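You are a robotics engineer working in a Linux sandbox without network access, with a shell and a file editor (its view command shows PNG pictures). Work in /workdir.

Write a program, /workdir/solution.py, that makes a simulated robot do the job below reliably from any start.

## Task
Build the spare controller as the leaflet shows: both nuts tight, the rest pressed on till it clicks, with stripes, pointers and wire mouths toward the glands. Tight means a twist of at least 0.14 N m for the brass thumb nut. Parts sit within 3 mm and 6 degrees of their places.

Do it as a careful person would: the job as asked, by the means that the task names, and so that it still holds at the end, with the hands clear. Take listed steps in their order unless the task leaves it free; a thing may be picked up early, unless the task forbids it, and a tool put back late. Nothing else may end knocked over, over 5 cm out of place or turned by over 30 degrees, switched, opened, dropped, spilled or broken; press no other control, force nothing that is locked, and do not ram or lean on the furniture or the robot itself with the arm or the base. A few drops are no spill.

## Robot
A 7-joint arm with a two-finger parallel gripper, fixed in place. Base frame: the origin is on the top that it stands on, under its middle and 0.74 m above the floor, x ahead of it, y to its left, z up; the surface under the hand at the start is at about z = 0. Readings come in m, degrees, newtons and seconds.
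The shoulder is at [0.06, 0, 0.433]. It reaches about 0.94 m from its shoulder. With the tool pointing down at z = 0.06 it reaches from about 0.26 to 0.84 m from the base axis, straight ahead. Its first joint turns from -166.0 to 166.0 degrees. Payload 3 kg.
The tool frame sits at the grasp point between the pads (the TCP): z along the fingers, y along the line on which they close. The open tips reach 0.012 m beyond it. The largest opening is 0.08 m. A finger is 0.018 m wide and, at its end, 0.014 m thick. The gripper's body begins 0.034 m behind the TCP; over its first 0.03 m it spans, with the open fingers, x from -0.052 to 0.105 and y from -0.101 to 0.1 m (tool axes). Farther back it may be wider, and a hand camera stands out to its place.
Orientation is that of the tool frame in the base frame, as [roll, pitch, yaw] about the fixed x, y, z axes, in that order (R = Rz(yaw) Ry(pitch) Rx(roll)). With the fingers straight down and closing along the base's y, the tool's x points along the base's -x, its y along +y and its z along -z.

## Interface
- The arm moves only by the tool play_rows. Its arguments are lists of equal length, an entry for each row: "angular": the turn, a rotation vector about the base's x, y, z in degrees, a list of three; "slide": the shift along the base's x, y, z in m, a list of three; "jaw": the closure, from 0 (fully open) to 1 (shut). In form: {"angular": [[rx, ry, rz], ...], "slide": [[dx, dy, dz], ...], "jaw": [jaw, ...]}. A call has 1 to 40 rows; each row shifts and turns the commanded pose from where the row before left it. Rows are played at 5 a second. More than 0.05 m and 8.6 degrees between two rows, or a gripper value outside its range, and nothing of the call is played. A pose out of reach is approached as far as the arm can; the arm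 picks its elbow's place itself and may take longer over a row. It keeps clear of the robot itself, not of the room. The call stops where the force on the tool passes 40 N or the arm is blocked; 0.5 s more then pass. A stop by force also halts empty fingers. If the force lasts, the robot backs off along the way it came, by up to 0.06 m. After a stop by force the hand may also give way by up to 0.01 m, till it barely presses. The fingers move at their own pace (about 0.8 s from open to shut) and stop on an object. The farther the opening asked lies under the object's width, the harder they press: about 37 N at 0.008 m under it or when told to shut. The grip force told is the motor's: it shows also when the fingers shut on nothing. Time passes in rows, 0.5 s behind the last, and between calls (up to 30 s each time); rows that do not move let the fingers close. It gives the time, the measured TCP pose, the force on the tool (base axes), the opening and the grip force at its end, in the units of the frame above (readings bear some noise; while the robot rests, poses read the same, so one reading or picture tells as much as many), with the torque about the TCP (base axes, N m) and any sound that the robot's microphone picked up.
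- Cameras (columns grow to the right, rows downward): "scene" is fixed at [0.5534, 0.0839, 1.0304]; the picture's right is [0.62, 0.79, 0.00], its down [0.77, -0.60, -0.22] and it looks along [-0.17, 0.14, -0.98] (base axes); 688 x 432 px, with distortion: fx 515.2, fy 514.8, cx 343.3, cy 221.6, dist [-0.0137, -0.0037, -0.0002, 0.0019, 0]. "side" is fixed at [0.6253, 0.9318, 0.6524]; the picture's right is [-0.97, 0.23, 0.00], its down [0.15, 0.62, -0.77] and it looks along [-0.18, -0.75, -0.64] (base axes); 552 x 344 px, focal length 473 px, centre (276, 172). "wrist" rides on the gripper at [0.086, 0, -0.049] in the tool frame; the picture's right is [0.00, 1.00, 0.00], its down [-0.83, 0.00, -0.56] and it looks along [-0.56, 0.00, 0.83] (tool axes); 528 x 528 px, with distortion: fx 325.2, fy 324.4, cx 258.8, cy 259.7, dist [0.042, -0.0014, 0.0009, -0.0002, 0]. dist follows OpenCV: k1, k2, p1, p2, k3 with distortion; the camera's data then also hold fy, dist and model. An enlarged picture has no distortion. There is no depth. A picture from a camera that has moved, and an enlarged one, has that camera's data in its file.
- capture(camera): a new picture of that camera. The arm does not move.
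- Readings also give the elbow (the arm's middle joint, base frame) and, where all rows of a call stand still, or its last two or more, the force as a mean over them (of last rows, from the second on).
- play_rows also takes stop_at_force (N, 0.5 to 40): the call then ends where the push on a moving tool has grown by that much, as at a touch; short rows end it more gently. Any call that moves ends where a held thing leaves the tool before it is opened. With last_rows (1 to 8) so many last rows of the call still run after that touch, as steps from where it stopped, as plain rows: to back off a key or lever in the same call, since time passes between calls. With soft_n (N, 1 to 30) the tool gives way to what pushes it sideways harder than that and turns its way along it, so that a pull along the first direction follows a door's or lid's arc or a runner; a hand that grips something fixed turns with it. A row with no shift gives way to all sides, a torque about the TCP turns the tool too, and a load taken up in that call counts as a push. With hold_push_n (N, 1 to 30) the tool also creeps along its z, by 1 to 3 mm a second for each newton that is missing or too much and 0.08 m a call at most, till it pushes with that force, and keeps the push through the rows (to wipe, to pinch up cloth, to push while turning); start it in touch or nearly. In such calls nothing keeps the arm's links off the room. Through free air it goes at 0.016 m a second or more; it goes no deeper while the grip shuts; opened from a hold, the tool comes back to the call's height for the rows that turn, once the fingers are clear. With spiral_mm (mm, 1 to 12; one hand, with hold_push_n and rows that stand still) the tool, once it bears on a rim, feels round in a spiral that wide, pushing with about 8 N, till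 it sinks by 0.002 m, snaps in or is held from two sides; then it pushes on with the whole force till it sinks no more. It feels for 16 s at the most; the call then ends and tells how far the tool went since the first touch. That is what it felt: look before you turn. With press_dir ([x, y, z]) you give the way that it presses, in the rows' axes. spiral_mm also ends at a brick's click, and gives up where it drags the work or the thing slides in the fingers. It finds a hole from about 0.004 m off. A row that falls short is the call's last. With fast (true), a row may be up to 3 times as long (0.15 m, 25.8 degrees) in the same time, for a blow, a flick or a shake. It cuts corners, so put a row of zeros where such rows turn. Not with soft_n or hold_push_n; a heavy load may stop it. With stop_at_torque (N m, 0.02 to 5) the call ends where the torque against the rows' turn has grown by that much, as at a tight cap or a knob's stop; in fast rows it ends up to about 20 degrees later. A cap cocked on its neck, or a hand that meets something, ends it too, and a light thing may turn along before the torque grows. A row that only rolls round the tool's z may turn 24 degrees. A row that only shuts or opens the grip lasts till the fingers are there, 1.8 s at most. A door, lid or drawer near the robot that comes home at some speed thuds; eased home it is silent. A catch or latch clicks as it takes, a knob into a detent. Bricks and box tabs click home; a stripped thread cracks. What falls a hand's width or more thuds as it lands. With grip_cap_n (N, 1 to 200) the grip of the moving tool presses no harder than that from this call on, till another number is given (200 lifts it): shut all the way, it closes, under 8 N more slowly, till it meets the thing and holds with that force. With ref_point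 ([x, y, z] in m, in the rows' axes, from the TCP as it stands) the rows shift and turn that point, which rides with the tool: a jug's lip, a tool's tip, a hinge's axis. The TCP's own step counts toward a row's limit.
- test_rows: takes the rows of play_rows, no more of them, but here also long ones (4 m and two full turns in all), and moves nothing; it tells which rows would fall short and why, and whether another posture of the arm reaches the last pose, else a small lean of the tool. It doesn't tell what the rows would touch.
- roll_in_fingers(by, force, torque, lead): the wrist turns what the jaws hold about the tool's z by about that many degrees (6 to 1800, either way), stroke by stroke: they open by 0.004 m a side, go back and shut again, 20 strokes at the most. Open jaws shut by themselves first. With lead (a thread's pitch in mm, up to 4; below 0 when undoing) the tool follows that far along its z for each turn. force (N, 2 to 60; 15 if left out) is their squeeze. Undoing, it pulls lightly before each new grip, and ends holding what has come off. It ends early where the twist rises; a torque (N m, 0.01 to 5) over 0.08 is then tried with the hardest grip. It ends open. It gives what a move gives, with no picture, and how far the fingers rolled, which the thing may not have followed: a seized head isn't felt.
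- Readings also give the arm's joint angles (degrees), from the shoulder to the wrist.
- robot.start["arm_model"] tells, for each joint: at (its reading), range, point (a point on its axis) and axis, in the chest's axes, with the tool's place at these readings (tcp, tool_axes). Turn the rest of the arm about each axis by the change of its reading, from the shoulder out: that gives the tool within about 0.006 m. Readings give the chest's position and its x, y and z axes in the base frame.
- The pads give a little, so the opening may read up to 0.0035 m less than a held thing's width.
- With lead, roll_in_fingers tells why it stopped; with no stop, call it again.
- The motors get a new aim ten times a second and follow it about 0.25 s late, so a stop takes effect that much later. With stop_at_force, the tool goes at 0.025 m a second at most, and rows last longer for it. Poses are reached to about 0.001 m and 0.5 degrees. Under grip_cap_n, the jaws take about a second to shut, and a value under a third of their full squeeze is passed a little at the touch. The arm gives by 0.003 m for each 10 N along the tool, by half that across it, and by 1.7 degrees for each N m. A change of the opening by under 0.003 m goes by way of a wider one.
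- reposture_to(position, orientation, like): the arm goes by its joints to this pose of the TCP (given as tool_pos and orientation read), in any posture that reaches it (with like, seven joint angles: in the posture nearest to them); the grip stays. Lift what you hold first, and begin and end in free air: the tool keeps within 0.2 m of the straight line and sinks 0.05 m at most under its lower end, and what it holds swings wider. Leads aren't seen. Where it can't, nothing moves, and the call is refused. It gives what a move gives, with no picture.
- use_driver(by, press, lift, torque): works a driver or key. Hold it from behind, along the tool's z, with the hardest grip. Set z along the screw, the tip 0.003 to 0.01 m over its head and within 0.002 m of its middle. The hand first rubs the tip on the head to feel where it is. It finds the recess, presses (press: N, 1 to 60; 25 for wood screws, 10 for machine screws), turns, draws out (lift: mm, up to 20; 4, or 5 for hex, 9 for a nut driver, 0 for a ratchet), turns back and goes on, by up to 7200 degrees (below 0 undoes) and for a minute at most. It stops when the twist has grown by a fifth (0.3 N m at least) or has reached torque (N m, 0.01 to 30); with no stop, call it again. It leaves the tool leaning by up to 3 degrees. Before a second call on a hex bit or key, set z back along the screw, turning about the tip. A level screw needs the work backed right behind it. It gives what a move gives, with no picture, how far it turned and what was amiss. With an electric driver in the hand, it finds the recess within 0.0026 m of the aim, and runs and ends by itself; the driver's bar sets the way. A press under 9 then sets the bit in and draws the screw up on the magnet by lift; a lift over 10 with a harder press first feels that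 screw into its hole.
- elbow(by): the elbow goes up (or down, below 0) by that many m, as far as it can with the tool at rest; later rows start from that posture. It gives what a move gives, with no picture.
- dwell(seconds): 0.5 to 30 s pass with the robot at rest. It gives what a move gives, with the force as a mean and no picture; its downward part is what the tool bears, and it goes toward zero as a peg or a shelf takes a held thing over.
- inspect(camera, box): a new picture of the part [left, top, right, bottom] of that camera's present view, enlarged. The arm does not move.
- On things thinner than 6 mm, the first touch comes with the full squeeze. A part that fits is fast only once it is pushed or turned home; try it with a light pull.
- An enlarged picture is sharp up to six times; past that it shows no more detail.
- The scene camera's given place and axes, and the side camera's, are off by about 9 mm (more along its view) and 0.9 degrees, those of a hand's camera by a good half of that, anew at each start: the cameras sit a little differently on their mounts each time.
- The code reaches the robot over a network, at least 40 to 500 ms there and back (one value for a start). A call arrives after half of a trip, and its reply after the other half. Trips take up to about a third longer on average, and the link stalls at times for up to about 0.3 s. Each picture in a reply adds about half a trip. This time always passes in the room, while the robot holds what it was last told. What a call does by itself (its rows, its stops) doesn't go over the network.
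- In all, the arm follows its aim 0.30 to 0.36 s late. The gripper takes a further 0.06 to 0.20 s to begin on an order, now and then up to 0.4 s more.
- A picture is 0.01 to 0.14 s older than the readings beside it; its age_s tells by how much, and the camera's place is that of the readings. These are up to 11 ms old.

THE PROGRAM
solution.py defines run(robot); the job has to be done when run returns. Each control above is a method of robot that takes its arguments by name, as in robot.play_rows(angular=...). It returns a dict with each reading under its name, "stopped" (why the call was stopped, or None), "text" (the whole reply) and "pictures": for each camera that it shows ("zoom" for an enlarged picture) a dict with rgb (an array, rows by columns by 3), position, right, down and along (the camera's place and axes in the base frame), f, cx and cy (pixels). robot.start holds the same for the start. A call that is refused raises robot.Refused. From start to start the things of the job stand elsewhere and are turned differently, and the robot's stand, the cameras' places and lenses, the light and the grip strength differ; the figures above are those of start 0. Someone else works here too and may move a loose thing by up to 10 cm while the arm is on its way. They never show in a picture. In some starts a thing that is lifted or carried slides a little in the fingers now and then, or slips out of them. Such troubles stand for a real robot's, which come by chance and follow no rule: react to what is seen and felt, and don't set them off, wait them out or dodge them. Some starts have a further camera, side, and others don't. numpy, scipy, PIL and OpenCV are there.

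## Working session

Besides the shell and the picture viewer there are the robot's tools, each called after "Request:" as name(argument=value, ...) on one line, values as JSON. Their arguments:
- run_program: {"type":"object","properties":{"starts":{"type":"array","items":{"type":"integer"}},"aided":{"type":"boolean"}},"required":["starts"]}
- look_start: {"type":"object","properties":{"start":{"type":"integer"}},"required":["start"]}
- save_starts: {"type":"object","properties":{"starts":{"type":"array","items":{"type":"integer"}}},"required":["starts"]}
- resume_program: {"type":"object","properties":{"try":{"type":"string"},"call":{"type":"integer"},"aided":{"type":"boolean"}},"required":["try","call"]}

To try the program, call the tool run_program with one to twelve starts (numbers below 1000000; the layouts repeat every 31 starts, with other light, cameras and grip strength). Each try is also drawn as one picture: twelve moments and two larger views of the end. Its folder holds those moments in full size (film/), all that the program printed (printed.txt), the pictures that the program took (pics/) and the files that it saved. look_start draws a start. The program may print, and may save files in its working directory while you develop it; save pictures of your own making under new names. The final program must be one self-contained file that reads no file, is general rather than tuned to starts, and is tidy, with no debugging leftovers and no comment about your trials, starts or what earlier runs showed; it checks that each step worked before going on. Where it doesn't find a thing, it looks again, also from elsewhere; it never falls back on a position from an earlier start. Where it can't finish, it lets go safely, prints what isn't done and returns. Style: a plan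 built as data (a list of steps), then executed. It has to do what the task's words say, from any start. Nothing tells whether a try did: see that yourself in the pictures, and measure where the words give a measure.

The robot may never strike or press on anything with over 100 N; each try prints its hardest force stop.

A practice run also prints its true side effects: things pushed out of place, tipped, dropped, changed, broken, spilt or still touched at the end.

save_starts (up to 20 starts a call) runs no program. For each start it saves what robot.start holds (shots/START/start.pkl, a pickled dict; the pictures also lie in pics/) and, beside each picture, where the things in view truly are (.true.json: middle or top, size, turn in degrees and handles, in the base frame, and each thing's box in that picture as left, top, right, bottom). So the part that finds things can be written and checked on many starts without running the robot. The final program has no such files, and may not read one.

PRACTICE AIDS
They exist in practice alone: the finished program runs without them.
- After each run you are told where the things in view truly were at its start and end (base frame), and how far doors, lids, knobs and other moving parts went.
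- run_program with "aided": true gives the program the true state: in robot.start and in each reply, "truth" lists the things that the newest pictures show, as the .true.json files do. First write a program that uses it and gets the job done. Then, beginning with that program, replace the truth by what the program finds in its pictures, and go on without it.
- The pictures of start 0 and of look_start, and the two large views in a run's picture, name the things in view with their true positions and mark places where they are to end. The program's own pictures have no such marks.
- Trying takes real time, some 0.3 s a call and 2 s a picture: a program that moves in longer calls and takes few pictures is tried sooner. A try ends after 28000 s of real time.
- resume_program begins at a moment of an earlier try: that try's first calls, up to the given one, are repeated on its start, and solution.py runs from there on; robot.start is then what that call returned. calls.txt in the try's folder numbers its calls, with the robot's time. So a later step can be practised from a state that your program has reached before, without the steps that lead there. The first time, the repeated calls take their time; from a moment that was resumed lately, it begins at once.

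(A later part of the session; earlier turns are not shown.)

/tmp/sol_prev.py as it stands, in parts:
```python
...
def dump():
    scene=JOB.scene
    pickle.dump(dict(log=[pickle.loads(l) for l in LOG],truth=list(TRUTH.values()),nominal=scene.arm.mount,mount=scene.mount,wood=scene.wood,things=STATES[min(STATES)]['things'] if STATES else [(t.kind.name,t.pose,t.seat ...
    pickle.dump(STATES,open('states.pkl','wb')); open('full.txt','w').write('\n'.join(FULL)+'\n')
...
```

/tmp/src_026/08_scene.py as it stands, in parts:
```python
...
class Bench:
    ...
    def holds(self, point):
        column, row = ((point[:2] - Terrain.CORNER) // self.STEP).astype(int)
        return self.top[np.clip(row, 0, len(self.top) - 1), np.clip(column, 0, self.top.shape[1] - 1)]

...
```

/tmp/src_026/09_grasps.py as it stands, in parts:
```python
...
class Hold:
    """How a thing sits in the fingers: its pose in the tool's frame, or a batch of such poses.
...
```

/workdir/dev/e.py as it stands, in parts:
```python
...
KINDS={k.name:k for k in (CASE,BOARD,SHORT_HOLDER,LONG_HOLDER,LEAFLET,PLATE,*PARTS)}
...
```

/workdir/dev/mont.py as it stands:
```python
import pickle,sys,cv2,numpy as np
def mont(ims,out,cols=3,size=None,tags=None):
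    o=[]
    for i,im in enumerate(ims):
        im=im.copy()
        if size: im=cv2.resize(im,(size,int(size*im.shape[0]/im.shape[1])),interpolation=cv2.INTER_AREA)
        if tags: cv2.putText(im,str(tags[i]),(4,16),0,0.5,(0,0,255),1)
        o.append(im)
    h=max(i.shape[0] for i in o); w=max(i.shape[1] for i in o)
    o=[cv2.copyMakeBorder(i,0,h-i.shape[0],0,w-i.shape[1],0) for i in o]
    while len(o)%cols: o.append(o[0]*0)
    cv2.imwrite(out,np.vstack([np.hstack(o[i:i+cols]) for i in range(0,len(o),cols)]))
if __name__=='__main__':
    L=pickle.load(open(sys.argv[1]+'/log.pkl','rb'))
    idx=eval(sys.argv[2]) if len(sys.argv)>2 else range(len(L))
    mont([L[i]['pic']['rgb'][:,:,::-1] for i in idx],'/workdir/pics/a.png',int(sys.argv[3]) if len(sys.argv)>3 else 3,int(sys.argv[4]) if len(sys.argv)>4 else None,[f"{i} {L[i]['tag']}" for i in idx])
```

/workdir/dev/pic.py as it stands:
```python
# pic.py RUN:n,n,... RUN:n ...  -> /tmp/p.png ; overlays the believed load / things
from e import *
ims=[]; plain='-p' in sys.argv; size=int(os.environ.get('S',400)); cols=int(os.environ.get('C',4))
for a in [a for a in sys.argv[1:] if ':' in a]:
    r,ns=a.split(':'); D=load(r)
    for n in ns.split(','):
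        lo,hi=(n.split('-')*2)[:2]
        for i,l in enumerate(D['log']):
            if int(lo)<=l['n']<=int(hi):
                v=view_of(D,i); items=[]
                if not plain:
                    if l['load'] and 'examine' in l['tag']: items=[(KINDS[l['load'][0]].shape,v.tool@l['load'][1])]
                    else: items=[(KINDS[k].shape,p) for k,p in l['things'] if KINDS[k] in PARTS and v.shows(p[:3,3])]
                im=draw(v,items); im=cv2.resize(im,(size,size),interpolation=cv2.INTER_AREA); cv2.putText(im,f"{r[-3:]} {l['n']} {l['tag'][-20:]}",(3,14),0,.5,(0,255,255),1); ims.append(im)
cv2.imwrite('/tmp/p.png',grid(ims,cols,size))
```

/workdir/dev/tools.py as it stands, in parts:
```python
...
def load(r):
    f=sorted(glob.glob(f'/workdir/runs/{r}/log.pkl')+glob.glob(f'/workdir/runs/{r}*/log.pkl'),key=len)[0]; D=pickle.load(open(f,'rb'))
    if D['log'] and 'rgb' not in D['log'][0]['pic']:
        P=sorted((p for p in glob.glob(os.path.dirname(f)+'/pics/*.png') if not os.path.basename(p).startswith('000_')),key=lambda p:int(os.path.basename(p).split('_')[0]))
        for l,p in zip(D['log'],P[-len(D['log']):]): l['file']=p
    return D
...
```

```bash
cd /workdir; dev/st 026_start96 "relay" | cut -c1-200; for r in 95 97; do echo; dev/sq 026_start$r "both capac"; done
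```

```text
>> STEP relay 1420
>> grasp relay [657. 466. 11.] 20.3 lean -90 w 26 bite 8.8 spare 11.0 ROUGH
383 1432 pick/go reposture_to [658.8 461.7 84.5] t0 F[0.5, -0.2, 0.1] w26.7 
384 1434 pick 1 {g200} [658.9 461.7 84.5] t0 F[-0.9, 0.5, -0.2] w47.9 
>> confirm relay [-0.3 -1. -0. 0. 0. 0.2] 0.55 2.13 err [ 0.7 0.2 -0.5] yaw -26 tilt 90/90
388 1443 pick 16 {s4} [658.1 461.4 23.6] t0 F[1.1, -0.5, -0.1] w47.9 
389 1445 pick 1 {g15} [658.1 461.4 23.5] t0 F[0.2, 0.7, 0.1] w32.2 
>> move table
393 1459 set_down 13 {s4} [164.6 547.1 39. ] t0 F[-0.5, -0.9, -0.8] w32.2 
394 1463 set_down 22 {s2.5} [164.9 545.1 23.6] t0 F[-0.8, 0.0, 0.8] w32.2 stopped in row 17: F
>> study orange [162. 547. 12.] relay [164. 551. 12.] t90 err [ 0.6 0.3 -0.2] yaw 82 tilt 90/90 like 2.09 sup 0.42
>> grasp relay [164. 551. 12.] 6.6 lean 90 w 18 bite 8.8 spare 6.0 
406 1491 pick/go reposture_to [161.8 545.1 84.6] t0 F[0.1, 0.5, -0.6] w42.4 
407 1492 pick 1 {g200} [161.8 545.1 84.6] t0 F[-0.2, 0.3, 0.5] w30.3 
>> confirm relay [ 0.5 -0.1 -0. -0. 0. -0.2] 0.57 0.95 err [ 1.2 0.2 -0.2] yaw 84 tilt 90/90
410 1500 pick 16 {s4} [161.2 545.4 24.1] t0 F[0.4, -0.5, -0.3] w30.3 
411 1501 pick 1 {g200} [161.2 545.4 24.1] t0 F[0.6, -0.1, -0.1] w17.4 
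>> move swivel
>> hold relay moved [-1.3 0.7 0.1 0.2 0.7 0.3] 0.59 lean 89 err [-0.4 -0.2 -0.6] yaw 0 tilt 64/65
>> move swivel
416 1517 swivel/come_down 16 {s5} [481.3 254.4 27.1] t24 F[1.0, 0.4, -0.1] w17.3 
419 1521 swivel 1 {g4} [483. 254.6 25.8] t24 F[-0.3, 0.6, 0.1] w17.9 
420 1525 swivel 24 {s10} [482.9 265.1 39. ] t21 F[-0.2, -1.1, -0.6] w17.9 stopped in row 16: F
421 1527 swivel 1 {g200} [482.9 265.1 38.9] t21 F[-0.9, -0.6, 0.1] w17.2 
422 1529 swivel 5 [481. 265.2 96.5] t21 F[-0.6, -1.0, -0.5] w17.2 
>> hold relay moved [ 4. 0.2 9.7 -0.1 21.8 0.1] 0.47 lean -22 err [-0.9 -4.7 0.3] yaw 0 tilt 42/42
>> move seat
>> hold relay moved [-0. 0. -0.1 -0. -0.3 -0. ] 0.44 lean -21 err [ 3.7 -1.2 -2.7] yaw 3 tilt 0/85
>> move seat
426 1538 enter/come_down 14 {s5} [353.9 334.8 63.1] t22 F[0.1, 0.5, -0.7] w17.2 
427 1542 press_in/enter 13 {s4} [353.7 335. 54.9] t22 F[0.5, -0.4, 1.5] w17.2 stopped in row 13: F
>> enter relay True [ 0.3 -0. 1.7 -0.2 0.2 0.1]
428 1545 press_in 14 {s24} [354.9 335.7 54.5] t22 F[0.8, 0.0, 1.4] w17.2 stopped in row 11: F
433 1554 press_with_tips 1 {g200} [357.6 333.5 121.9] t0 F[-0.7, -0.2, -1.2] w0.0 
434 1557 press_with_tips/come_down 13 {s5} [358.5 332.6 76.3] t0 F[0.2, 0.4, 0.0] w0.0 
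436 1565 press_with_tips 28 {s32} [358.2 334.5 62. ] t0 F[1.1, 0.1, 1.6] w0.0 stopped in row 26: F
437 1568 press_with_tips 11 [359.7 333.8 123.9] t0 F[0.5, -0.6, -0.2] w0.0 
>> seated relay 2 True [ 1.4 1.5 -0.6 -1.1 1.6 0.5] 0.41 1.79 err [ 4.6 0.8 -4.2] yaw -89 tilt 2/90 
>> STEP fuse 1576

>> grasp capacitor [773. 136. 11.] 3.7 lean 90 w 22 bite 8.8 spare 6.0 
>> grasp capacitor [479. -17. 11.] 2.4 lean 90 w 22 bite 7.3 spare 6.0 
>> confirm capacitor [-0.5 -0.3 0. -0. -0. -0.4] 0.37 1.65 err [0.3 0.4 0.1] yaw -0 tilt 90/90
>> hold capacitor moved [ 0.1 0.3 -1.5 -5.6 -0.5 -0.1] 0.44 lean 91 err [0.6 0.3 1.2] yaw -1 tilt 51/50
>> hold capacitor moved [-0.2 0. 0.1 0.2 -0.1 -0.1] 0.48 lean 91 err [-0.1 1. 1.2] yaw -1 tilt 50/50
339 1422 swivel/come_down 16 {s5} [287.8 286. 38.4] t40 w20.4 sr 16: F
342 1427 swivel 1 {g4} [287.2 286.4 35.4] t41 w21.6 
343 1434 swivel 26 {s10} [306.7 285. 53.5] t0 w21.2 
>> hold capacitor moved [ 7.8 -0. 1. -0.2 -11.8 4.8] 0.57 lean 12 err [-0.3 0.1 1. ] yaw 5 tilt 12/12
>> hold capacitor moved [ 0. -0. -0. -0.8 -0.1 4. ] 0.57 lean 12 err [ 0.2 -0.3 1.5] yaw 1 tilt 0/0
>> hold capacitor moved [ 0. -0. -0. -0. -0. 0.2] 0.59 lean 12 err [ 0.2 -0.9 1. ] yaw 0 tilt 12/12
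352 1458 swivel 1 {g4} [482.5 211.9 52.4] t0 w21.3 
353 1463 swivel 21 {s10} [481.9 220.8 53.5] t0 w21.3 
>> hold capacitor moved [ 3.9 -0. -0.9 0.3 16.7 2.4] 0.55 lean -17 err [ 0.1 -0.4 1.1] yaw -2 tilt 17/17
>> hold capacitor moved [-0.1 -0. 0. 21.8 1.4 68.8] 0.47 lean -18 err [ 0.4 -0.8 0.3] yaw -74 tilt 2/0
>> hold capacitor moved [ 0.2 0.2 -0.1 -24.4 -0. -75.1] 0.38 lean -18 err [0.9 0.9 1.1] yaw 5 tilt 0/1
>> hold capacitor moved [ -0.2 -0.1 0.1 46.3 -0.4 141.1] 0.46 lean -18 err [ 0.7 -0.5 1.1] yaw -144 tilt 0/1
>> hold capacitor moved [ 0.4 0.1 -0.3 -5.1 0.2 -15.8] 0.4 lean -18 err [-0.3 1.5 1.3] yaw -127 tilt 0/1
>> hold capacitor moved [ -0.3 0. 0.1 -41.7 0.8 -125.4] 0.41 lean -18 err [-0.5 1.1 0.5] yaw 5 tilt 0/2
>> hold capacitor moved [ -0.1 -0.1 0.2 47.5 -0.8 143. ] 0.47 lean -18 err [ 0.7 -0. 0.3] yaw -146 tilt 0/1
>> hold capacitor moved [ 0.3 0.1 -0.2 -4.1 -0. -12.5] 0.41 lean -18 err [-0.8 1.2 0.4] yaw -132 tilt 0/1
>> hold capacitor moved [ 0.2 -0. -0.1 -43.6 0.6 -131.2] 0.41 lean -18 err [0.3 1.4 1.3] yaw 6 tilt 0/1
379 1539 set_down 15 {s2.5} [480.7 -29. 17.4] t45 w20.3 sr 10: F
>> study black [464. -29. 19.] capacitor [464. -28. 11.] t90 err [-0.4 0.6 0.2] yaw -0 tilt 90/90 like 1.88 sup 0.55
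>> grasp capacitor [773. 136. 11.] 3.7 lean 90 w 22 bite 8.8 spare 6.0 
>> grasp capacitor [464. -28. 11.] 2.7 lean 90 w 22 bite 7.3 spare 6.0 
>> confirm capacitor [0.3 0.2 0. 0. 0. 0.1] 0.52 1.8 err [-0.1 0.9 0.2] yaw 0 tilt 90/90
>> hold capacitor moved [ 0.6 0.3 -0.7 -1.4 -0.4 -0. ] 0.56 lean 90 err [-0.6 -0.1 1.3] yaw -1 tilt 65/65
402 1598 swivel 1 {g4} [482.7 198.7 25.1] t25 w21.0 
403 1604 swivel 23 {s10} [482.8 212.9 46.2] t0 w21.0 
>> hold capacitor moved [ 8.6 0.1 4.8 -0.1 -17.5 0.7] 0.56 lean 18 err [ 0.1 -1.1 0.3] yaw 3 tilt 18/18
>> hold capacitor moved [-0.1 0. 0. -1.1 0.1 3.1] 0.52 lean 17 err [-0.5 0.6 1.6] yaw -0 tilt 0/0
412 1624 press_in/enter 13 {s4} [384.3 316.1 55. ] t17 w20.4 sr 4: F
413 1634 press_in/enter 3 {SPIRAL 10 4} [383.5 316.6 48. ] t18 w20.4 went: [-0.0012, 0.0003, -0.0047] | heard: snap | SANK
>> enter capacitor True [-1. 0.4 1.8 -0.1 0.4 0.5]
414 1638 press_in 14 {s24} [384.6 316.4 46.9] t18 w20.4 sr 12: F
>> seated capacitor 2 True [ 0.5 0.3 0.4 -0.1 0.2 0.3] 0.54 1.03 err [ 0. 0.4 -0.3] yaw 0 tilt 0/0 click
>> grasp capacitor [773. 136. 11.] 7.0 lean 90 w 22 bite 8.8 spare 6.0 
>> confirm capacitor [-0.7 -0.1 0. 0. -0. -0. ] 0.55 0.95 err [-0.1 0.8 0.6] yaw 0 tilt 90/90
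>> hold capacitor moved [ 0.5 0.2 -0.8 0.5 -0.3 0.3] 0.57 lean 90 err [-0.6 0.1 1.4] yaw -1 tilt 50/50
437 1690 swivel 1 {g4} [337.4 191.8 39.5] t40 w21.3 
438 1696 swivel 26 {s10} [336.9 219.9 56.7] t0 w21.3 
>> hold capacitor moved [ 2.8 0. 0.2 -3.5 7.8 -47.5] 0.51 lean -8 err [-0.3 -0.6 0.6] yaw 33 tilt 8/8
>> move holder
>> flat short holder 0.5 err [0.5 0.3 0. ] yaw 0 tilt 0/0
>> move holder
>> hold capacitor moved [ 0.1 0. 0. -0.1 -0.1 0.4] 0.46 lean -8 err [1. 0.1 0.5] yaw 33 tilt 0/0
>> move holder
454 1732 enter 13 {s4} [595.3 349.8 50.7] t8 w20.4 sr 7: F
455 1749 enter 3 {SPIRAL 10 4} [595.6 350. 50.6] t8 w20.4 went: [0.0, -0.0004, -0.0001]
>> enter capacitor False [ 1. 0.1 7.9 -0.3 0. -0.8]
456 1751 5 [594.5 350.5 76.5] t8 w20.4 
>> move holder
>> hold capacitor moved [-0. -0. -0.1 0.1 -0.1 0.5] 0.46 lean -8 err [0.8 0.2 1.2] yaw 32 tilt 0/0
>> move holder
463 1764 enter 13 {s4} [595.7 350.1 50.7] t8 w20.4 sr 5: F
464 1782 enter 3 {SPIRAL 10 4} [595.5 350.5 50.5] t8 w20.4 went: [-0.0001, 0.0003, -0.0001]
>> enter capacitor False [ 0.9 0.6 7.9 0.1 -0.1 -0.3]
465 1784 5 [595.1 349. 76.8] t8 w20.4 
>> move holder
>> hold capacitor moved [-0. 0. -0. 13. 0. 94.9] 0.53 lean -8 err [0.9 1.1 1.5] yaw -63 tilt 0/0
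>> hold capacitor moved [ 0.3 -0. -0.1 -0.2 0. -1.1] 0.44 lean -8 err [-1.1 1.1 0.9] yaw -63 tilt 0/0
472 1803 enter/come_down 14 {s5} [405.6 317.5 62.6] t8 w20.4 sr 14: F
475 1808 press_in/enter 13 {s4} [407.6 318.5 62.6] t8 w20.4 sr 6: F
476 1826 press_in/enter 3 {SPIRAL 10 4} [409.2 311.4 60.7] t8 w20.4 went: [0.0013, -0.007, -0.0017]
>> enter capacitor False [ 2.1 -6.8 6.2 0.7 -0.6 -0.6]
477 1828 5 [406.8 307.3 87.3] t8 w20.4 
>> move holder
482 1843 set_down 15 {s2.5} [464.4 -12.5 24.8] t45 w20.4 sr 10: F
>> study black [455. -12. 19.] capacitor [457. -12. 12.] t90 err [-0.6 0.4 0.6] yaw 0 tilt 90/90 like 1.69 sup 0.47
>> grasp capacitor [457. -12. 12.] 7.5 lean 90 w 22 bite 8.8 spare 6.0 
>> confirm capacitor [ 0.8 0.2 0. -0. -0. 0. ] 0.48 1.56 err [0.2 0.6 0.6] yaw 0 tilt 90/90
>> hold capacitor moved [-0.1 0.3 -0.5 -1.1 -0.4 -0. ] 0.47 lean 90 err [-0.4 -0. 1.6] yaw -0 tilt 66/65
505 1898 swivel 1 {g4} [534.8 244.8 25.9] t25 w21.0 
506 1904 swivel 23 {s10} [510.7 244.7 49.3] t0 w21.2 
>> hold capacitor moved [ 5.5 0. 0.2 -0.3 -7.2 3.9] 0.6 lean 7 err [ 0.8 -0.7 1.1] yaw -0 tilt 7/7
>> move holder
>> flat short holder 0.51 err [0.5 0.4 0. ] yaw -0 tilt 0/0
>> move holder
>> hold capacitor moved [-0.1 0. 0.1 -0.1 -0. 0. ] 0.58 lean 7 err [-0. -0.6 1.1] yaw -0 tilt 0/0
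>> move holder
521 1937 enter 13 {s4} [597. 359.1 37.5] t7 w20.6 
>> enter capacitor True [-0.2 1. 1.3 0.1 -0.1 -0.2]
>> study black [595. 353. 32.] capacitor [596. 354. 31.] t0 err [-0.2 0.5 -0.3] yaw -0 tilt 0/0 like 1.36 sup 0.49
>> grasp capacitor [596. 354. 31.] 0.1 lean 0 w 22 bite 7.5 spare 6.0 
>> confirm capacitor [ 0.5 0.3 0. 0. -0. 0.2] 0.54 1.62 err [ 0.3 0.8 -0.3] yaw 0 tilt 0/0
>> hold capacitor moved [ 0.9 0.4 -0.8 -0.4 0.2 1.2] 0.52 lean -0 err [ 0.8 -0.8 0.8] yaw 1 tilt 0/0
548 2001 press_in/enter 13 {s4} [403. 321.2 65.4] t0 w20.9 sr 6: F
549 2010 press_in/enter 3 {SPIRAL 10 4} [401.8 320.4 58.9] t1 w20.9 went: [-0.0015, -0.0006, -0.0054] | heard: snap | SANK
>> enter capacitor True [-1.6 -0.8 1.5 0.3 -0.5 1. ]
550 2014 press_in 14 {s24} [403.9 320.1 57.5] t1 w21.3 sr 13: F
>> seated capacitor 2 True [ 0.3 0.2 -0.2 -0.2 -0.2 0. ] 0.52 1.45 err [-0.2 0.4 0.2] yaw -0 tilt 0/0 click

>> grasp capacitor [455. 176. 11.] 2.3 lean 90 w 22 bite 7.3 spare 6.0 
>> grasp capacitor [464. 65. 11.] 3.7 lean 90 w 22 bite 8.8 spare 6.0 
>> confirm capacitor [-0.5 -0.1 0. -0. -0. -0.1] 0.42 1.39 err [-0.1 -1.3 0.3] yaw 0 tilt 90/90
>> hold capacitor moved [ 0.7 -1.2 -1. 5.9 -0.2 -0.4] 0.42 lean 90 err [ 0.4 -0.9 0.8] yaw 1 tilt 50/50
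338 1611 swivel 1 {g4} [237.4 323.7 38.8] t40 w21.5 
339 1617 swivel 28 {s10} [260.4 323.9 57.6] t1 w21.2 
>> hold capacitor moved [ 3.3 -0.2 1. 0.4 -2.1 -9.2] 0.4 lean 2 err [-0.8 -0.4 0. ] yaw 0 tilt 2/2
>> hold capacitor moved [ 0.1 -0. -0. 0. 0.2 -0.4] 0.42 lean 2 err [-0.7 1.4 0.3] yaw 1 tilt 0/0
347 1638 press_in/enter 13 {s4} [324.1 313.6 64.5] t2 w20.7 sr 5: F
348 1646 press_in/enter 3 {SPIRAL 10 4} [322.6 314.4 57.4] t2 w20.7 went: [-0.0017, 0.0006, -0.0069] | heard: snap | SANK
>> enter capacitor True [-1.3 1.3 0.7 0.3 -0.1 0. ]
349 1649 press_in 13 {s24} [323. 315.4 56.4] t2 w20.5 sr 12: F
>> seated capacitor 2 True [ 0.2 0.6 0.5 -0.3 0.4 -0.3] 0.45 0.86 err [ 0.8 -0.8 -0.2] yaw -0 tilt 1/1 click
>> grasp capacitor [464. 65. 11.] 7.0 lean 90 w 22 bite 8.8 spare 6.0 
>> confirm capacitor [ 0.1 -0.1 0. 0. 0. 0. ] 0.47 0.93 err [ 1. -1.1 0.1] yaw 0 tilt 90/90
>> hold capacitor moved [-1.4 -1.1 -1.8 11.8 0.5 -0.5] 0.35 lean 89 err [0.8 0.9 0.1] yaw 1 tilt 50/49
372 1701 swivel 1 {g4} [287.5 188. 40. ] t39 w21.2 
373 1707 swivel 28 {s10} [287.2 214.9 57. ] t0 w21.1 
>> hold capacitor moved [ 1.5 -0.2 0.6 -1.4 4.9 -37.7] 0.39 lean -5 err [1.1 0.4 0.6] yaw 34 tilt 5/5
>> hold capacitor moved [ 0.3 -0. -0.2 0.1 -0.2 0.7] 0.38 lean -5 err [-0.5 0.6 0.4] yaw 34 tilt 0/0
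381 1726 press_in/enter 13 {s4} [360.3 316.9 62.9] t5 w20.7 sr 6: F
382 1742 press_in/enter 3 {SPIRAL 10 4} [358.1 325.7 60.5] t6 w20.8 went: [-0.0019, 0.0087, -0.0023]
>> enter capacitor False [-1.3 9.2 5.4 -0.3 0.8 -2.5]
383 1744 5 [359. 326.2 88.1] t6 w20.8 
>> hold capacitor moved [-1.2 0. -2.1 0.7 -6.5 33.8] 0.37 lean 2 err [-0.9 1.3 0.6] yaw 0 tilt 7/7
>> move holder
>> flat short holder 0.46 err [ 1. -1. 0.] yaw 0 tilt 0/0
>> move holder
>> hold capacitor moved [-0.4 0. 0.3 0. 0.1 -2.3] 0.37 lean 2 err [ 1.3 -0.2 0.8] yaw 3 tilt 0/0
>> move holder
398 1776 enter 13 {s4} [544.1 348.6 42. ] t2 w20.8 sr 13: F
>> enter capacitor True [-0.1 0.8 0.6 0.1 0. -0.1]
>> study black [546. 350. 32.] capacitor [546. 349. 31.] t0 err [ 1.5 -0.9 -0.5] yaw -0 tilt 0/0 like 1.31 sup 0.37
>> grasp capacitor [546. 349. 31.] 0.1 lean -0 w 22 bite 7.5 spare 6.0 
>> confirm capacitor [-1. -0. 0. 0. 0. 0.7] 0.49 1.72 err [ 0.5 -0.9 -0.5] yaw 0 tilt 0/0
>> hold capacitor moved [ 0.2 -1.3 -0.4 -0.1 0.3 -2.5] 0.41 lean -0 err [0.8 0.9 0.6] yaw 3 tilt 0/0
423 1833 press_in/enter 13 {s4} [352.9 318.3 65.2] t0 w21.1 sr 6: F
424 1843 press_in/enter 3 {SPIRAL 10 4} [355. 317.7 58. ] t1 w21.1 went: [0.0021, -0.0009, -0.007] | heard: snap | SANK
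>> enter capacitor True [ 1.8 -0.1 0.3 0.5 -0.3 -3.6]
425 1846 press_in 13 {s24} [354.2 319.4 55.6] t1 w21.1 
>> seated capacitor 2 True [ 0.3 -0. 0. 0.6 0.7 0.4] 0.41 1.01 err [ 1. -0.7 -0.6] yaw 0 tilt 1/1 click
```

```bash
cd /workdir/dev; cat tools.py | head -80; cat > h3.py <<'E'
from e import *
import glob
out=[]
for r in sorted(glob.glob('/workdir/runs/02[2-6]*')):
    r=r.split('/')[-1]
    try: D=load(r)
    except Exception as e: continue
    for i,l in enumerate(D['log']):
        if l['load'] and 'examine' in l['tag']:
            out.append((r,i,l['n'],l['load'][0],round(float(Hold(KINDS[l['load'][0]],l['load'][1]).lean)),l['tag']))
import collections
print(collections.Counter(o[3] for o in out))
for k in ('capacitor','relay'):
    print(k,[(o[0][1:3]+o[0][9:],o[2],o[4],'S'*('swivel' in o[5])) for o in out if o[3]==k])
pickle.dump(out,open('/tmp/holds.pkl','wb'))
E
OMP_NUM_THREADS=1 python3 h3.py
```

```text
import sys,glob,pickle,os
sys.path.insert(0,'/workdir/dev')
from mont import mont
def use(g,*pats):
    for f in sorted(glob.glob('/workdir/src/*.py')):
        if not pats or os.path.basename(f)[:2] in pats: exec(compile(open(f).read(),f,'exec'),g)
use(globals(),'01','02','03')
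np.set_printoptions(precision=2,suppress=True,linewidth=200)
def load(r):
    f=sorted(glob.glob(f'/workdir/runs/{r}/log.pkl')+glob.glob(f'/workdir/runs/{r}*/log.pkl'),key=len)[0]; D=pickle.load(open(f,'rb'))
    if D['log'] and 'rgb' not in D['log'][0]['pic']:
        P=sorted((p for p in glob.glob(os.path.dirname(f)+'/pics/*.png') if not os.path.basename(p).startswith('000_')),key=lambda p:int(os.path.basename(p).split('_')[0]))
        for l,p in zip(D['log'],P[-len(D['log']):]): l['file']=p
    return D
def pic_of(l):
    p=dict(l['pic']); p['rgb']=cv2.imdecode(p['rgb'],1) if 'rgb' in p else cv2.imread(l['file'])[:,:,::-1].copy(); return p
def draw(view,items,zoom=1,crop=None):
    im=cv2.resize(view.rgb[:,:,::-1],None,fx=zoom,fy=zoom,interpolation=cv2.INTER_CUBIC).copy()
    for shape,pose in items:
        p,s,a,_=shape.edges_seen(apply(inverse(pose),view.eye))
        for u in (view.project(apply(pose,p))+.5)*zoom-.5:
            if abs(u).max()<5000: cv2.circle(im,tuple(int(round(x*8)) for x in u),4,(255,0,255),-1,cv2.LINE_AA,3)
    if crop:
        shape,pose=items[0]; c=(view.project(apply(pose,shape.middle))*zoom).astype(int); r=int(shape.radius*crop*view.scale(pose[:3,3])*zoom)
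        im=cv2.getRectSubPix(im,(2*r,2*r),(float(c[0]),float(c[1])))
    return im
def measure(make,par,free,groups,reaches=(3,2,1.5,1,.7,.5),spacing=1.0,mount=None):
    """groups: list of [pose, views, spread]; fits the named dims"""
    par=dict(par); free=list(free); p0=np.array([par[k] for k in free],float); n=len(free); guess=[g[0] for g in groups]
    for reach in reaches:
        sh=Shape(make(par),spacing); D=[]; E0=ENDS(sh.solids); P=sh.edges.points; dv=E0[:,1]-E0[:,0]
        t=np.clip(np.einsum('nej,ej->ne',P[:,None]-E0[:,0],dv)/(dv**2).sum(1),0,1); eo=np.linalg.norm(E0[:,0]+t[...,None]*dv-P[:,None],axis=2).argmin(1); pw=t[np.arange(len(P)),eo]
        for k in free:
            d=(ENDS(make({**par,k:par[k]+.01}))-E0)[eo]/.01
            D.append(d[:,0]+(d[:,1]-d[:,0])*pw[:,None])
        D=np.array(D).reshape(n,-1,3); S=[[EdgeSearch(v,sh,g[0],reach) for v in g[1]] for g in groups]; dp=np.zeros(n); cur=np.array([par[k] for k in free],float)
        from scipy.spatial import cKDTree
        tree=cKDTree(P)
        for ss in S:
            for s in ss: s.seen=tree.query(s.points)[1] if len(s.points) else np.zeros(0,int)
        nv=sum(len(s) for s in S); off=np.zeros((nv,3))
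        for width in reach*np.array([.8,.6,.45,.35,.3]):
            m=n+6*len(groups)+3*nv; N=np.zeros((m,m)); b=np.zeros(m); N[:n,:n]=np.eye(n)/4; b[:n]=(p0-cur-dp)/4; W=[]; vi=0
            for gi,g in enumerate(groups):
                sl=slice(n+6*gi,n+6*gi+6); pr=np.diag(np.array(g[2],float)**-2); N[sl,sl]+=pr; b[sl]+=pr@twist_between(g[0],guess[gi])
                for s in S[gi]:
                    w=apply(g[0],s.points+np.einsum('k,knj->nj',dp,D[:,s.seen]))+off[vi]; mi,we=s.match(w,width)
                    J=np.zeros((len(w),m)); J[:,:n]=np.einsum('knj,nj->nk',D[:,s.seen]@g[0][:3,:3].T,s.across); J[:,sl]=s.slopes(w,g[0][:3,3])
                    o=n+6*len(groups)+3*vi; J[:,o:o+3]=s.across; k=len(w)*.02/width**2+1; N[o:o+3,o:o+3]+=np.eye(3)*k; b[o:o+3]-=off[vi]*k; vi+=1
                    N+=J.T*we@J/width**2; b+=J.T@(we*mi)/width**2; W.append(we)
            x=np.linalg.solve(N,b); dp+=x[:n]; off+=x[n+6*len(groups):].reshape(-1,3)
            for gi,g in enumerate(groups): g[0]=nudged(g[0],x[n+6*gi:n+6*gi+6])
        for k,d in zip(free,dp): par[k]+=d
    sd=np.sqrt(np.diag(np.linalg.inv(N)))[:n]
    print(' '.join(f"{k}={par[k]:.2f}"+('?' if s>.1 else '') for k,s in zip(free,sd)),'support',np.concatenate(W).mean().round(2))
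    for g in groups: print('   pose',g[0][:3,3],Rotation.from_matrix(g[0][:3,:3]).as_euler('xyz',degrees=True))
    return par
def calib(shape,pose,views,mount,reaches=(4,3,2,1.5,1,.7,.5),spread=(20,20,1e-3,1e-3,1e-3,10)):
    guess=pose
    for reach in reaches:
        for v in views: v.pose=v.tool@mount
        S=[EdgeSearch(v,shape,pose,reach) for v in views]
        for width in reach*np.array([.8,.6,.45,.35,.3]):
            N=np.diag(np.r_[spread,[10]*3,[2]*3].astype(float)**-2); b=N@np.r_[twist_between(pose,guess),twist_between(mount,NOM)]; W=[]
            for s in S:
                v=s.view; now=v.tool@mount; w=apply(v.pose@inverse(now)@pose,s.points); mi,we=s.match(w,width)
                J=np.c_[s.slopes(w,pose[:3,3]),-s.slopes(w,v.eye)@np.kron(np.eye(2),v.tool[:3,:3])]
                N+=J.T*we@J/width**2; b+=J.T@(we*mi)/width**2; W.append(we)
            x=np.linalg.solve(N,b); pose=nudged(pose,x[:6]); mount=nudged(mount,x[6:])
    for v in views: v.pose=v.tool@mount
    print('mount',twist_between(NOM,mount),'pose',pose[:3,3],heading(pose[:3,0]),np.array([w.mean() for w in W]))
    return pose,mount

NOM=shift(86,0,-49)@turn(Y*-34.2)@turn(Z*90)
def TP(l):
    T=shift(l['p']*1000); T[:3,:3]=l['R']; return T
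def VW(l,M): return View(l['pic'],TP(l),M)
def G(p): return type('g',(),p)
def ENDS(solids): return np.concatenate([s.corners[s.edges[:,:2]] for s in solids])
Counter({'capacitor': 70, 'fuse': 26, 'relay': 23, 'thumb nut': 19, '2-way plug': 14, 'circuit board': 11, 'knob': 10, '3-way plug': 9, '4-way plug': 6})
capacitor [('240', 276, 0, ''), ('240', 280, -2, ''), ('2432', 283, 0, ''), ('2432', 286, 0, ''), ('2433', 484, 0, ''), ('2433', 488, 10, ''), ('2433', 491, 5, ''), ('2433', 497, 5, ''), ('2693', 532, 90, ''), ('2693', 540, 0, 'S'), ('2693', 542, 6, ''), ('2693', 544, 5, ''), ('2693', 588, 90, ''), ('2693', 590, 90, ''), ('2693', 596, 0, 'S'), ('2693', 605, 24, ''), ('2693', 630, 0, ''), ('2695', 336, 90, ''), ('2695', 338, 91, ''), ('2695', 346, 0, 'S'), ('2695', 348, 12, ''), ('2695', 350, 12, ''), ('2695', 356, 0, 'S'), ('2695', 359, -17, ''), ('2695', 361, -18, ''), ('2695', 363, -18, ''), ('2695', 366, -18, ''), ('2695', 368, -18, ''), ('2695', 371, -18, ''), ('2695', 374, -18, ''), ('2695', 376, -18, ''), ('2695', 400, 90, ''), ('2695', 406, 0, 'S'), ('2695', 408, 18, ''), ('2695', 434, 90, ''), ('2695', 441, 0, 'S'), ('2695', 452, -8, ''), ('2695', 459, -8, ''), ('2695', 468, -8, ''), ('2695', 471, -8, ''), ('2695', 503, 90, ''), ('2695', 509, 0, 'S'), ('2695', 519, 7, ''), ('2695', 544, 0, ''), ('2696', 286, 90, ''), ('2696', 292, 0, 'S'), ('2696', 294, 9, ''), ('2696', 320, 90, ''), ('2696', 322, 90, ''), ('2696', 328, 0, 'S'), ('2696', 338, 4, ''), ('2696', 340, 1, ''), ('2696', 368, 0, ''), ('2697', 334, 90, ''), ('2697', 342, 0, 'S'), ('2697', 345, 2, ''), ('2697', 369, 90, ''), ('2697', 376, 0, 'S'), ('2697', 379, -5, ''), ('2697', 386, -5, ''), ('2697', 396, 2, ''), ('2697', 420, 0, ''), ('2699', 286, 90, ''), ('2699', 288, 91, ''), ('2699', 295, 0,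 'S'), ('2699', 298, 11, ''), ('2699', 349, 90, ''), ('2699', 351, 79, ''), ('2699', 358, 0, 'S'), ('2699', 361, 3, '')]
relay [('240', 415, 0, ''), ('240', 418, 13, ''), ('2432', 586, 0, ''), ('2432', 589, 15, ''), ('2433', 794, 0, ''), ('2433', 797, 20, ''), ('2693', 657, 90, ''), ('2693', 665, 0, 'S'), ('2693', 667, 9, ''), ('2695', 572, 90, ''), ('2695', 580, 0, 'S'), ('2695', 582, 14, ''), ('2696', 415, 90, ''), ('2696', 423, 0, 'S'), ('2696', 425, -22, ''), ('2697', 448, 90, ''), ('2697', 450, 92, ''), ('2697', 452, 91, ''), ('2697', 458, 0, 'S'), ('2697', 460, 14, ''), ('2699', 506, 90, ''), ('2699', 514, 0, 'S'), ('2699', 517, 7, '')]
```

```bash
cd /workdir/dev; S=330 C=6 OMP_NUM_THREADS=1 python3 pic.py -p 026_start95:336,346,356,359,361,363,434,441,452,468 026_start97:369,376,379,386 026_start96:415,423,425 026_start95:580
```

```text
(no output)
```

View /tmp/p.png

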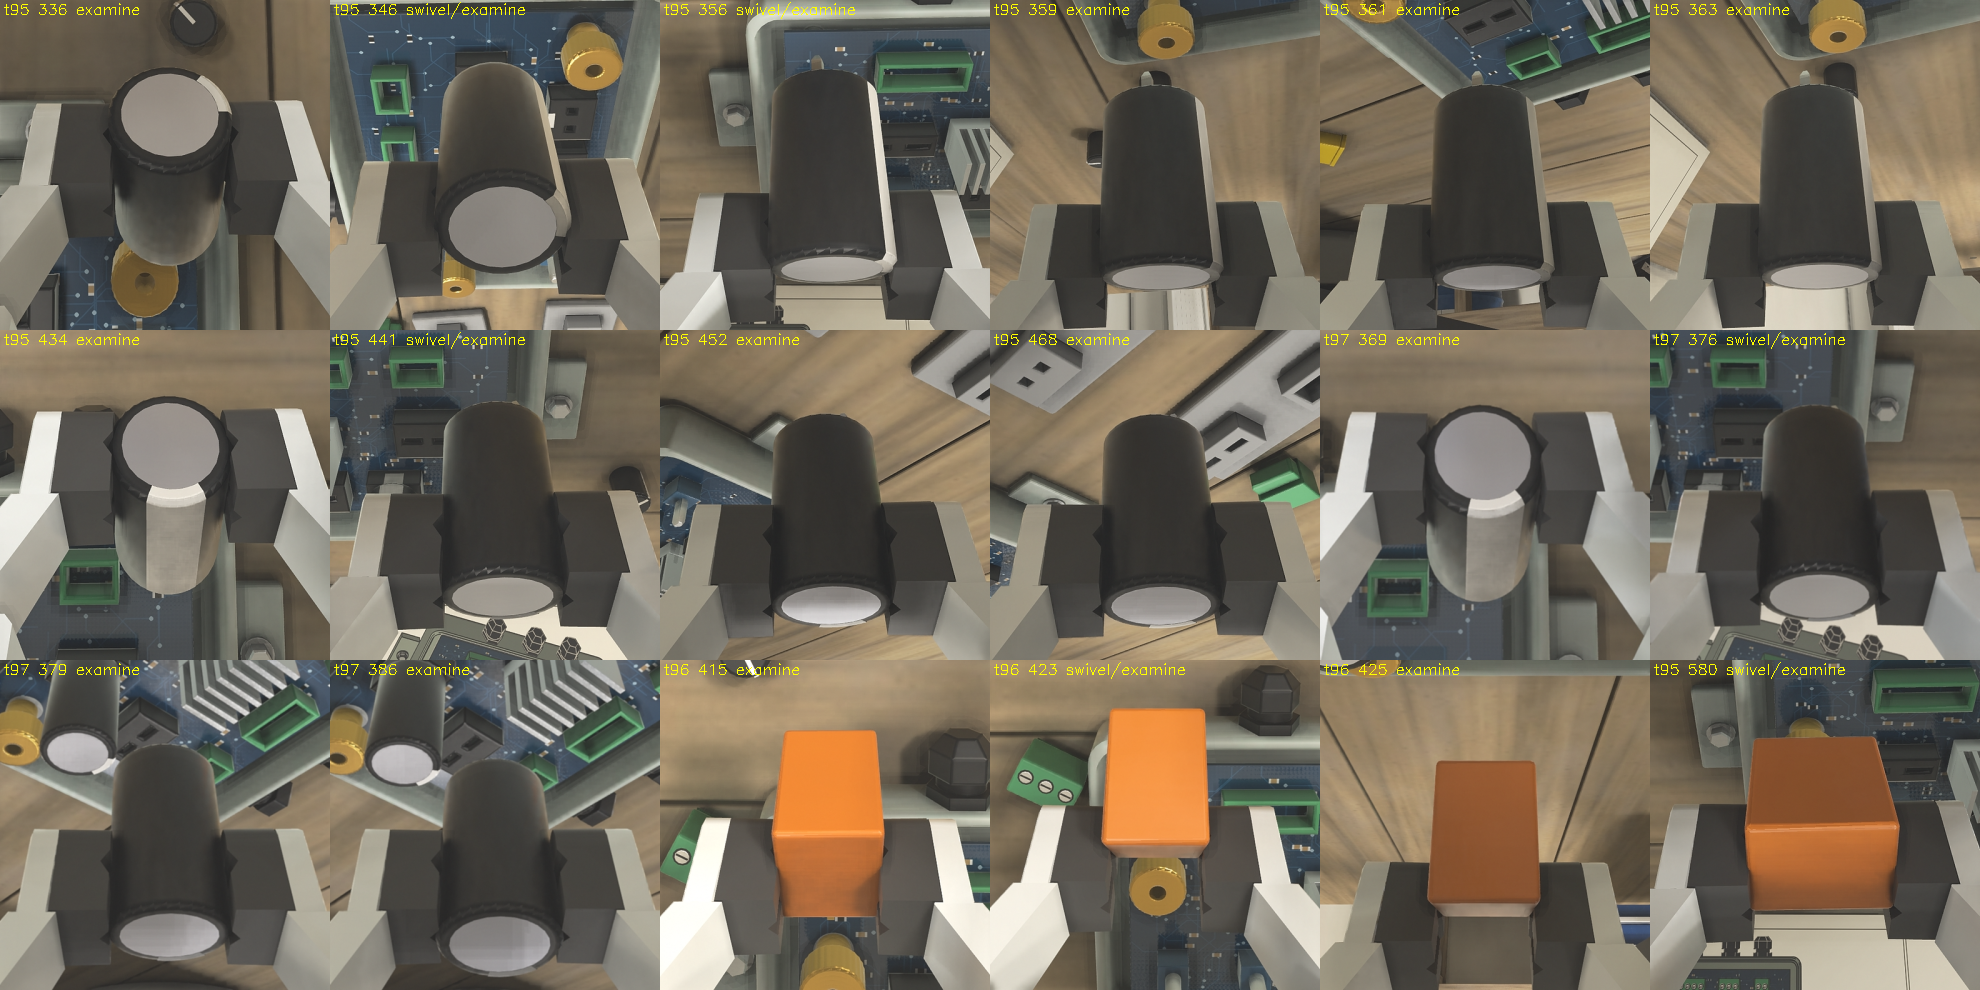

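```bash
cd /workdir; dev/st 026_start96 "three-way" | cut -c1-200 | head -40; echo; dev/show 026_start99 372 505 | grep -v -e settled -e 'study .*None' | cut -c1-200
```

```text
>> STEP three-way plug 1728
>> grasp 3-way plug [522. 290. 16.] 2.5 lean -0 w 14 bite 7.3 spare 4.0 
504 1738 pick/go reposture_to [524.8 288.3 88. ] t0 F[0.0, 0.7, -0.3] w20.2 
505 1740 pick 1 {g200} [524.7 288.3 87.8] t0 F[0.2, -0.1, 0.7] w21.9 
>> confirm 3-way plug [ 0. 0.4 -0. -0. -0. -0.1] 0.6 2.16 err [-0.1 1. -0.1] yaw -0 tilt 0/0
508 1747 pick 16 {s4} [525. 287.7 38.3] t0 F[-0.5, -0.8, 1.5] w21.9 stopped in row 13: F
>> three-way plug: the 3-way plug wasn't caught by the fingers
>> study green [522. 290. 15.] 3-way plug [522. 290. 16.] t0 err [0. 1.2 0. ] yaw -0 tilt 0/0 like 2.07 sup 0.46
>> grasp 3-way plug [522. 290. 16.] 2.5 lean 0 w 14 bite 7.3 spare 4.0 
517 1772 pick/go reposture_to [524.3 288.4 88.2] t0 F[-0.2, -1.2, -0.1] w21.9 
518 1773 pick 1 {g200} [524.2 288.5 88. ] t0 F[1.5, 0.1, 0.0] w21.9 
>> confirm 3-way plug [ 0.4 -1.4 -0. 0. 0. 0.1] 0.63 2.16 err [ 0.4 -0.2 0. ] yaw -0 tilt 0/0
521 1779 pick 16 {s4} [523.9 287.5 38.3] t0 F[0.1, -0.4, 2.2] w21.9 stopped in row 12: F
>> three-way plug: the 3-way plug wasn't caught by the fingers
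>> study green [522. 289. 15.] 3-way plug [522. 289. 16.] t0 err [ 0.3 0.5 -0. ] yaw -0 tilt 0/0 like 2.04 sup 0.48
>> grasp 3-way plug [522. 289. 16.] 7.2 lean 30 w 14 bite 7.5 spare 4.0 
530 1803 pick 1 {g200} [529.6 284.9 87.2] t30 F[1.0, -0.4, 0.9] w21.9 
>> confirm 3-way plug [-0.6 0.6 0. -0. -0. -0.1] 0.56 2.17 err [-0.3 1.1 -0. ] yaw -0 tilt 0/0
534 1811 pick 16 {s4} [528.4 285.1 32.9] t30 F[-0.5, 0.8, 1.7] w21.9 stopped in row 14: F
>> three-way plug: the 3-way plug wasn't caught by the fingers
>> study green [522. 290. 15.] 3-way plug [522. 290. 16.] t0 err [-0.2 0.7 -0.1] yaw -0 tilt 0/0 like 2.10 sup 0.47
>> grasp 3-way plug [522. 290. 16.] 7.5 lean -0 w 14 bite 7.3 spare 4.0 
543 1837 pick/go reposture_to [524.2 287.8 88. ] t0 F[-0.1, -0.6, -1.4] w21.9 
544 1838 pick 1 {g200} [524.3 287.8 88. ] t0 F[-0.4, 0.1, 0.9] w21.9 
>> confirm 3-way plug [ 0.1 0.4 -0. -0. -0. -0.1] 0.6 2.16 err [-0.1 1.1 -0.1] yaw -0 tilt 0/0
549 1847 pick 16 {s4} [525.3 289.3 38.4] t0 F[0.0, -0.9, 0.4] w21.9 stopped in row 12: F
>> three-way plug: the 3-way plug wasn't caught by the fingers
>> study green [522. 290. 15.] 3-way plug [522. 290. 16.] t0 err [ 0.1 1.1 -0.1] yaw -0 tilt 0/0 like 2.08 sup 0.46
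>> grasp 3-way plug [522. 290. 16.] 7.5 lean -0 w 14 bite 7.3 spare 4.0 
558 1873 pick/go reposture_to [524.9 288.5 87.5] t0 F[0.6, 0.1, -0.1] w21.9 
559 1874 pick 1 {g200} [524.9 288.6 87.5] t0 F[-0.1, -1.4, 0.3] w21.9 
>> confirm 3-way plug [-0.1 -1.1 0. 0. 0. -0.1] 0.62 2.16 err [-0. -0. -0.1] yaw -0 tilt 0/0
562 1881 pick 16 {s4} [525.2 287.6 38.4] t0 F[0.3, -0.4, 0.1] w21.8 stopped in row 13: F
>> three-way plug: the 3-way plug wasn't caught by the fingers
>> Not done: three-way plug; four-way plug; both knobs; last check
>> end 140 pictures 2245 s real 196 s cpu 468 MB

>> seated capacitor 2 True [ 0.3 -0.3  0.   0.8  0.2  0. ] 0.46 1.41 err [ 0.2  0.9 -0.9] yaw -0 tilt 1/1 click
>> STEP relay 1346
>> grasp relay [405. -15.   9.] 2.4 lean 90 w 24 bite 8.8 spare 6.0 
378 1354 pick/go reposture_to  [404.9 -14.8  73.2] t0 F[0.5, 0.6, -0.3] w26.0 
379 1356 pick 1 {g200} [404.3 -14.8  73.1] t0 F[0.3, 0.1, -0.9] w36.2 
>> confirm relay [ 0.1 -0.2 -0.   0.   0.   0.2] 0.02 0.0 err [-71.8  45.7  -0.3] yaw 1 tilt 90/90
>> relay: the relay isn't where it was expected
395 1385 study/go reposture_to  [443.   31.7 187.6] t0 F[-0.2, 0.0, 0.1] w36.2 
>> study orange [478. -59.  13.] relay [476. -60.   9.] t90 err [ 0.   0.3 -0.4] yaw 0 tilt 90/90 like 2.07 sup 0.45
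>> grasp relay [476. -60.   9.] 2.3 lean 90 w 24 bite 8.8 spare 6.0 
398 1391 pick 1 {g200} [475.7 -64.4  72.4] t0 F[1.3, 1.1, 1.4] w36.2 
>> confirm relay [-0.3  0.1  0.  -0.   0.   0.1] 0.56 1.93 err [-0.2  0.4 -0.4] yaw 1 tilt 90/90
400 1394 pick/come_down 9 {s5} [475.2 -62.3  43.4] t0 F[0.2, 0.7, 0.8] w36.2 
401 1395 pick 17 {s4} [475.1 -61.2  40. ] t0 F[0.5, -0.3, 1.2] w36.2 stopped in row 3: F
>> relay: the relay wasn't caught by the fingers
>> study orange [476. -60.  15.] relay [476. -60.   9.] t90 err [-0.2  0.3 -0.3] yaw 1 tilt 90/90 like 1.64 sup 0.39
>> grasp relay [476. -60.   9.] 6.3 lean 90 w 24 bite 8.8 spare 6.0 
>> relay: the hand has no clear way
418 1433 study/go reposture_to  [304.3 194.1 172.8] t20 F[0.6, 0.1, -0.6] w36.2 
435 1478 study/go reposture_to  [ 334.9 -261.1  196.2] t0 F[0.9, -0.1, 0.4] w36.2 
438 1483 study/go reposture_to  [ 193.  -325.1  191.2] t20 F[0.3, -0.6, -1.1] w36.2 
>> grasp relay [476. -60.   9.] 7.3 lean 90 w 24 bite 8.8 spare 6.0 
>> relay: the hand has no clear way
451 1511 study/go reposture_to  [389.2 -19.4 162.4] t20 F[-0.1, 0.5, 0.2] w36.2 
456 1521 study/go reposture_to  [426.5  95.4 172.9] t20 F[0.5, -0.6, -0.3] w36.2 
461 1534 study/go reposture_to  [494.7 -64.1 180.9] t20 F[0.3, 0.6, 0.1] w36.2 
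>> grasp relay [476. -60.   9.] 11.3 lean 90 w 24 bite 8.8 spare 6.0 
474 1571 pick/go reposture_to  [481.7 -49.7  81.3] t0 F[0.9, -0.4, 0.6] w36.2 
475 1572 pick 1 {g200} [481.6 -49.6  81.2] t0 F[-1.1, 1.1, -0.5] w36.2 
>> confirm relay [-0.  -0.2 -0.  -0.   0.  -0.1] 0.54 1.95 err [-0.3  0.1 -0.3] yaw 0 tilt 90/90
477 1575 pick/come_down 9 {s5} [481.2 -48.3  50.4] t0 F[0.3, 1.3, -0.4] w36.2 
479 1581 pick 16 {s4} [481.3 -50.9  22.5] t0 F[0.9, 0.2, 0.0] w36.2 
480 1582 pick 1 {g200} [481.3 -50.9  22.5] t0 F[-0.1, 0.1, 0.3] w23.4 
481 1583 pick 3  [482.  -50.4  34.4] t0 F[0.4, 0.4, -0.2] w23.4 
482 1585 pick 4  [483.  -49.4  81.4] t0 F[0.6, 0.0, -0.8] w23.4 
>> move table
484 1592 set_down 14 {s4} [527.6  57.   31.5] t0 F[0.3, -0.3, -1.4] w23.4 
485 1594 set_down 15 {s2.5} [527.6  56.8  22.5] t0 F[0.2, -0.6, -0.1] w23.4 stopped in row 11: F
>> study orange [522.  48.   9.] relay [522.  49.   9.] t90 err [-0.   0.7 -0.3] yaw -0 tilt 90/90 like 2.03 sup 0.39
>> grasp relay [522.  49.   9.] 2.3 lean 90 w 24 bite 8.8 spare 6.0 
497 1619 pick 1 {g200} [520.3  44.6  73.9] t0 F[-0.4, 0.0, 0.4] w36.4 
>> confirm relay [-0.4 -0.3 -0.   0.  -0.   0.2] 0.56 2.11 err [-0.4  0.5 -0.3] yaw 0 tilt 90/90
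499 1622 pick/come_down 9 {s5} [521.3  45.7  42.3] t0 F[0.2, 0.1, 0.1] w36.4 
501 1627 pick 16 {s4} [520.7  46.5  13.2] t0 F[-0.3, 0.5, -0.5] w36.4 
502 1628 pick 1 {g200} [520.6  46.5  13.1] t0 F[0.4, -0.7, -0.1] w23.3 
503 1630 pick 3  [519.4  46.6  24.8] t0 F[-0.4, -0.7, 0.2] w23.3 
504 1632 pick 4  [519.8  46.3  73.8] t0 F[0.4, -0.9, -0.6] w23.3 
>> move swivel
>> hold relay moved [-0.3  0.6  4.2  0.1  2.6  0.3] 0.5 lean 87 err [-0.2 -0.5 -0.1] yaw -0 tilt 47/46
>> move swivel
```

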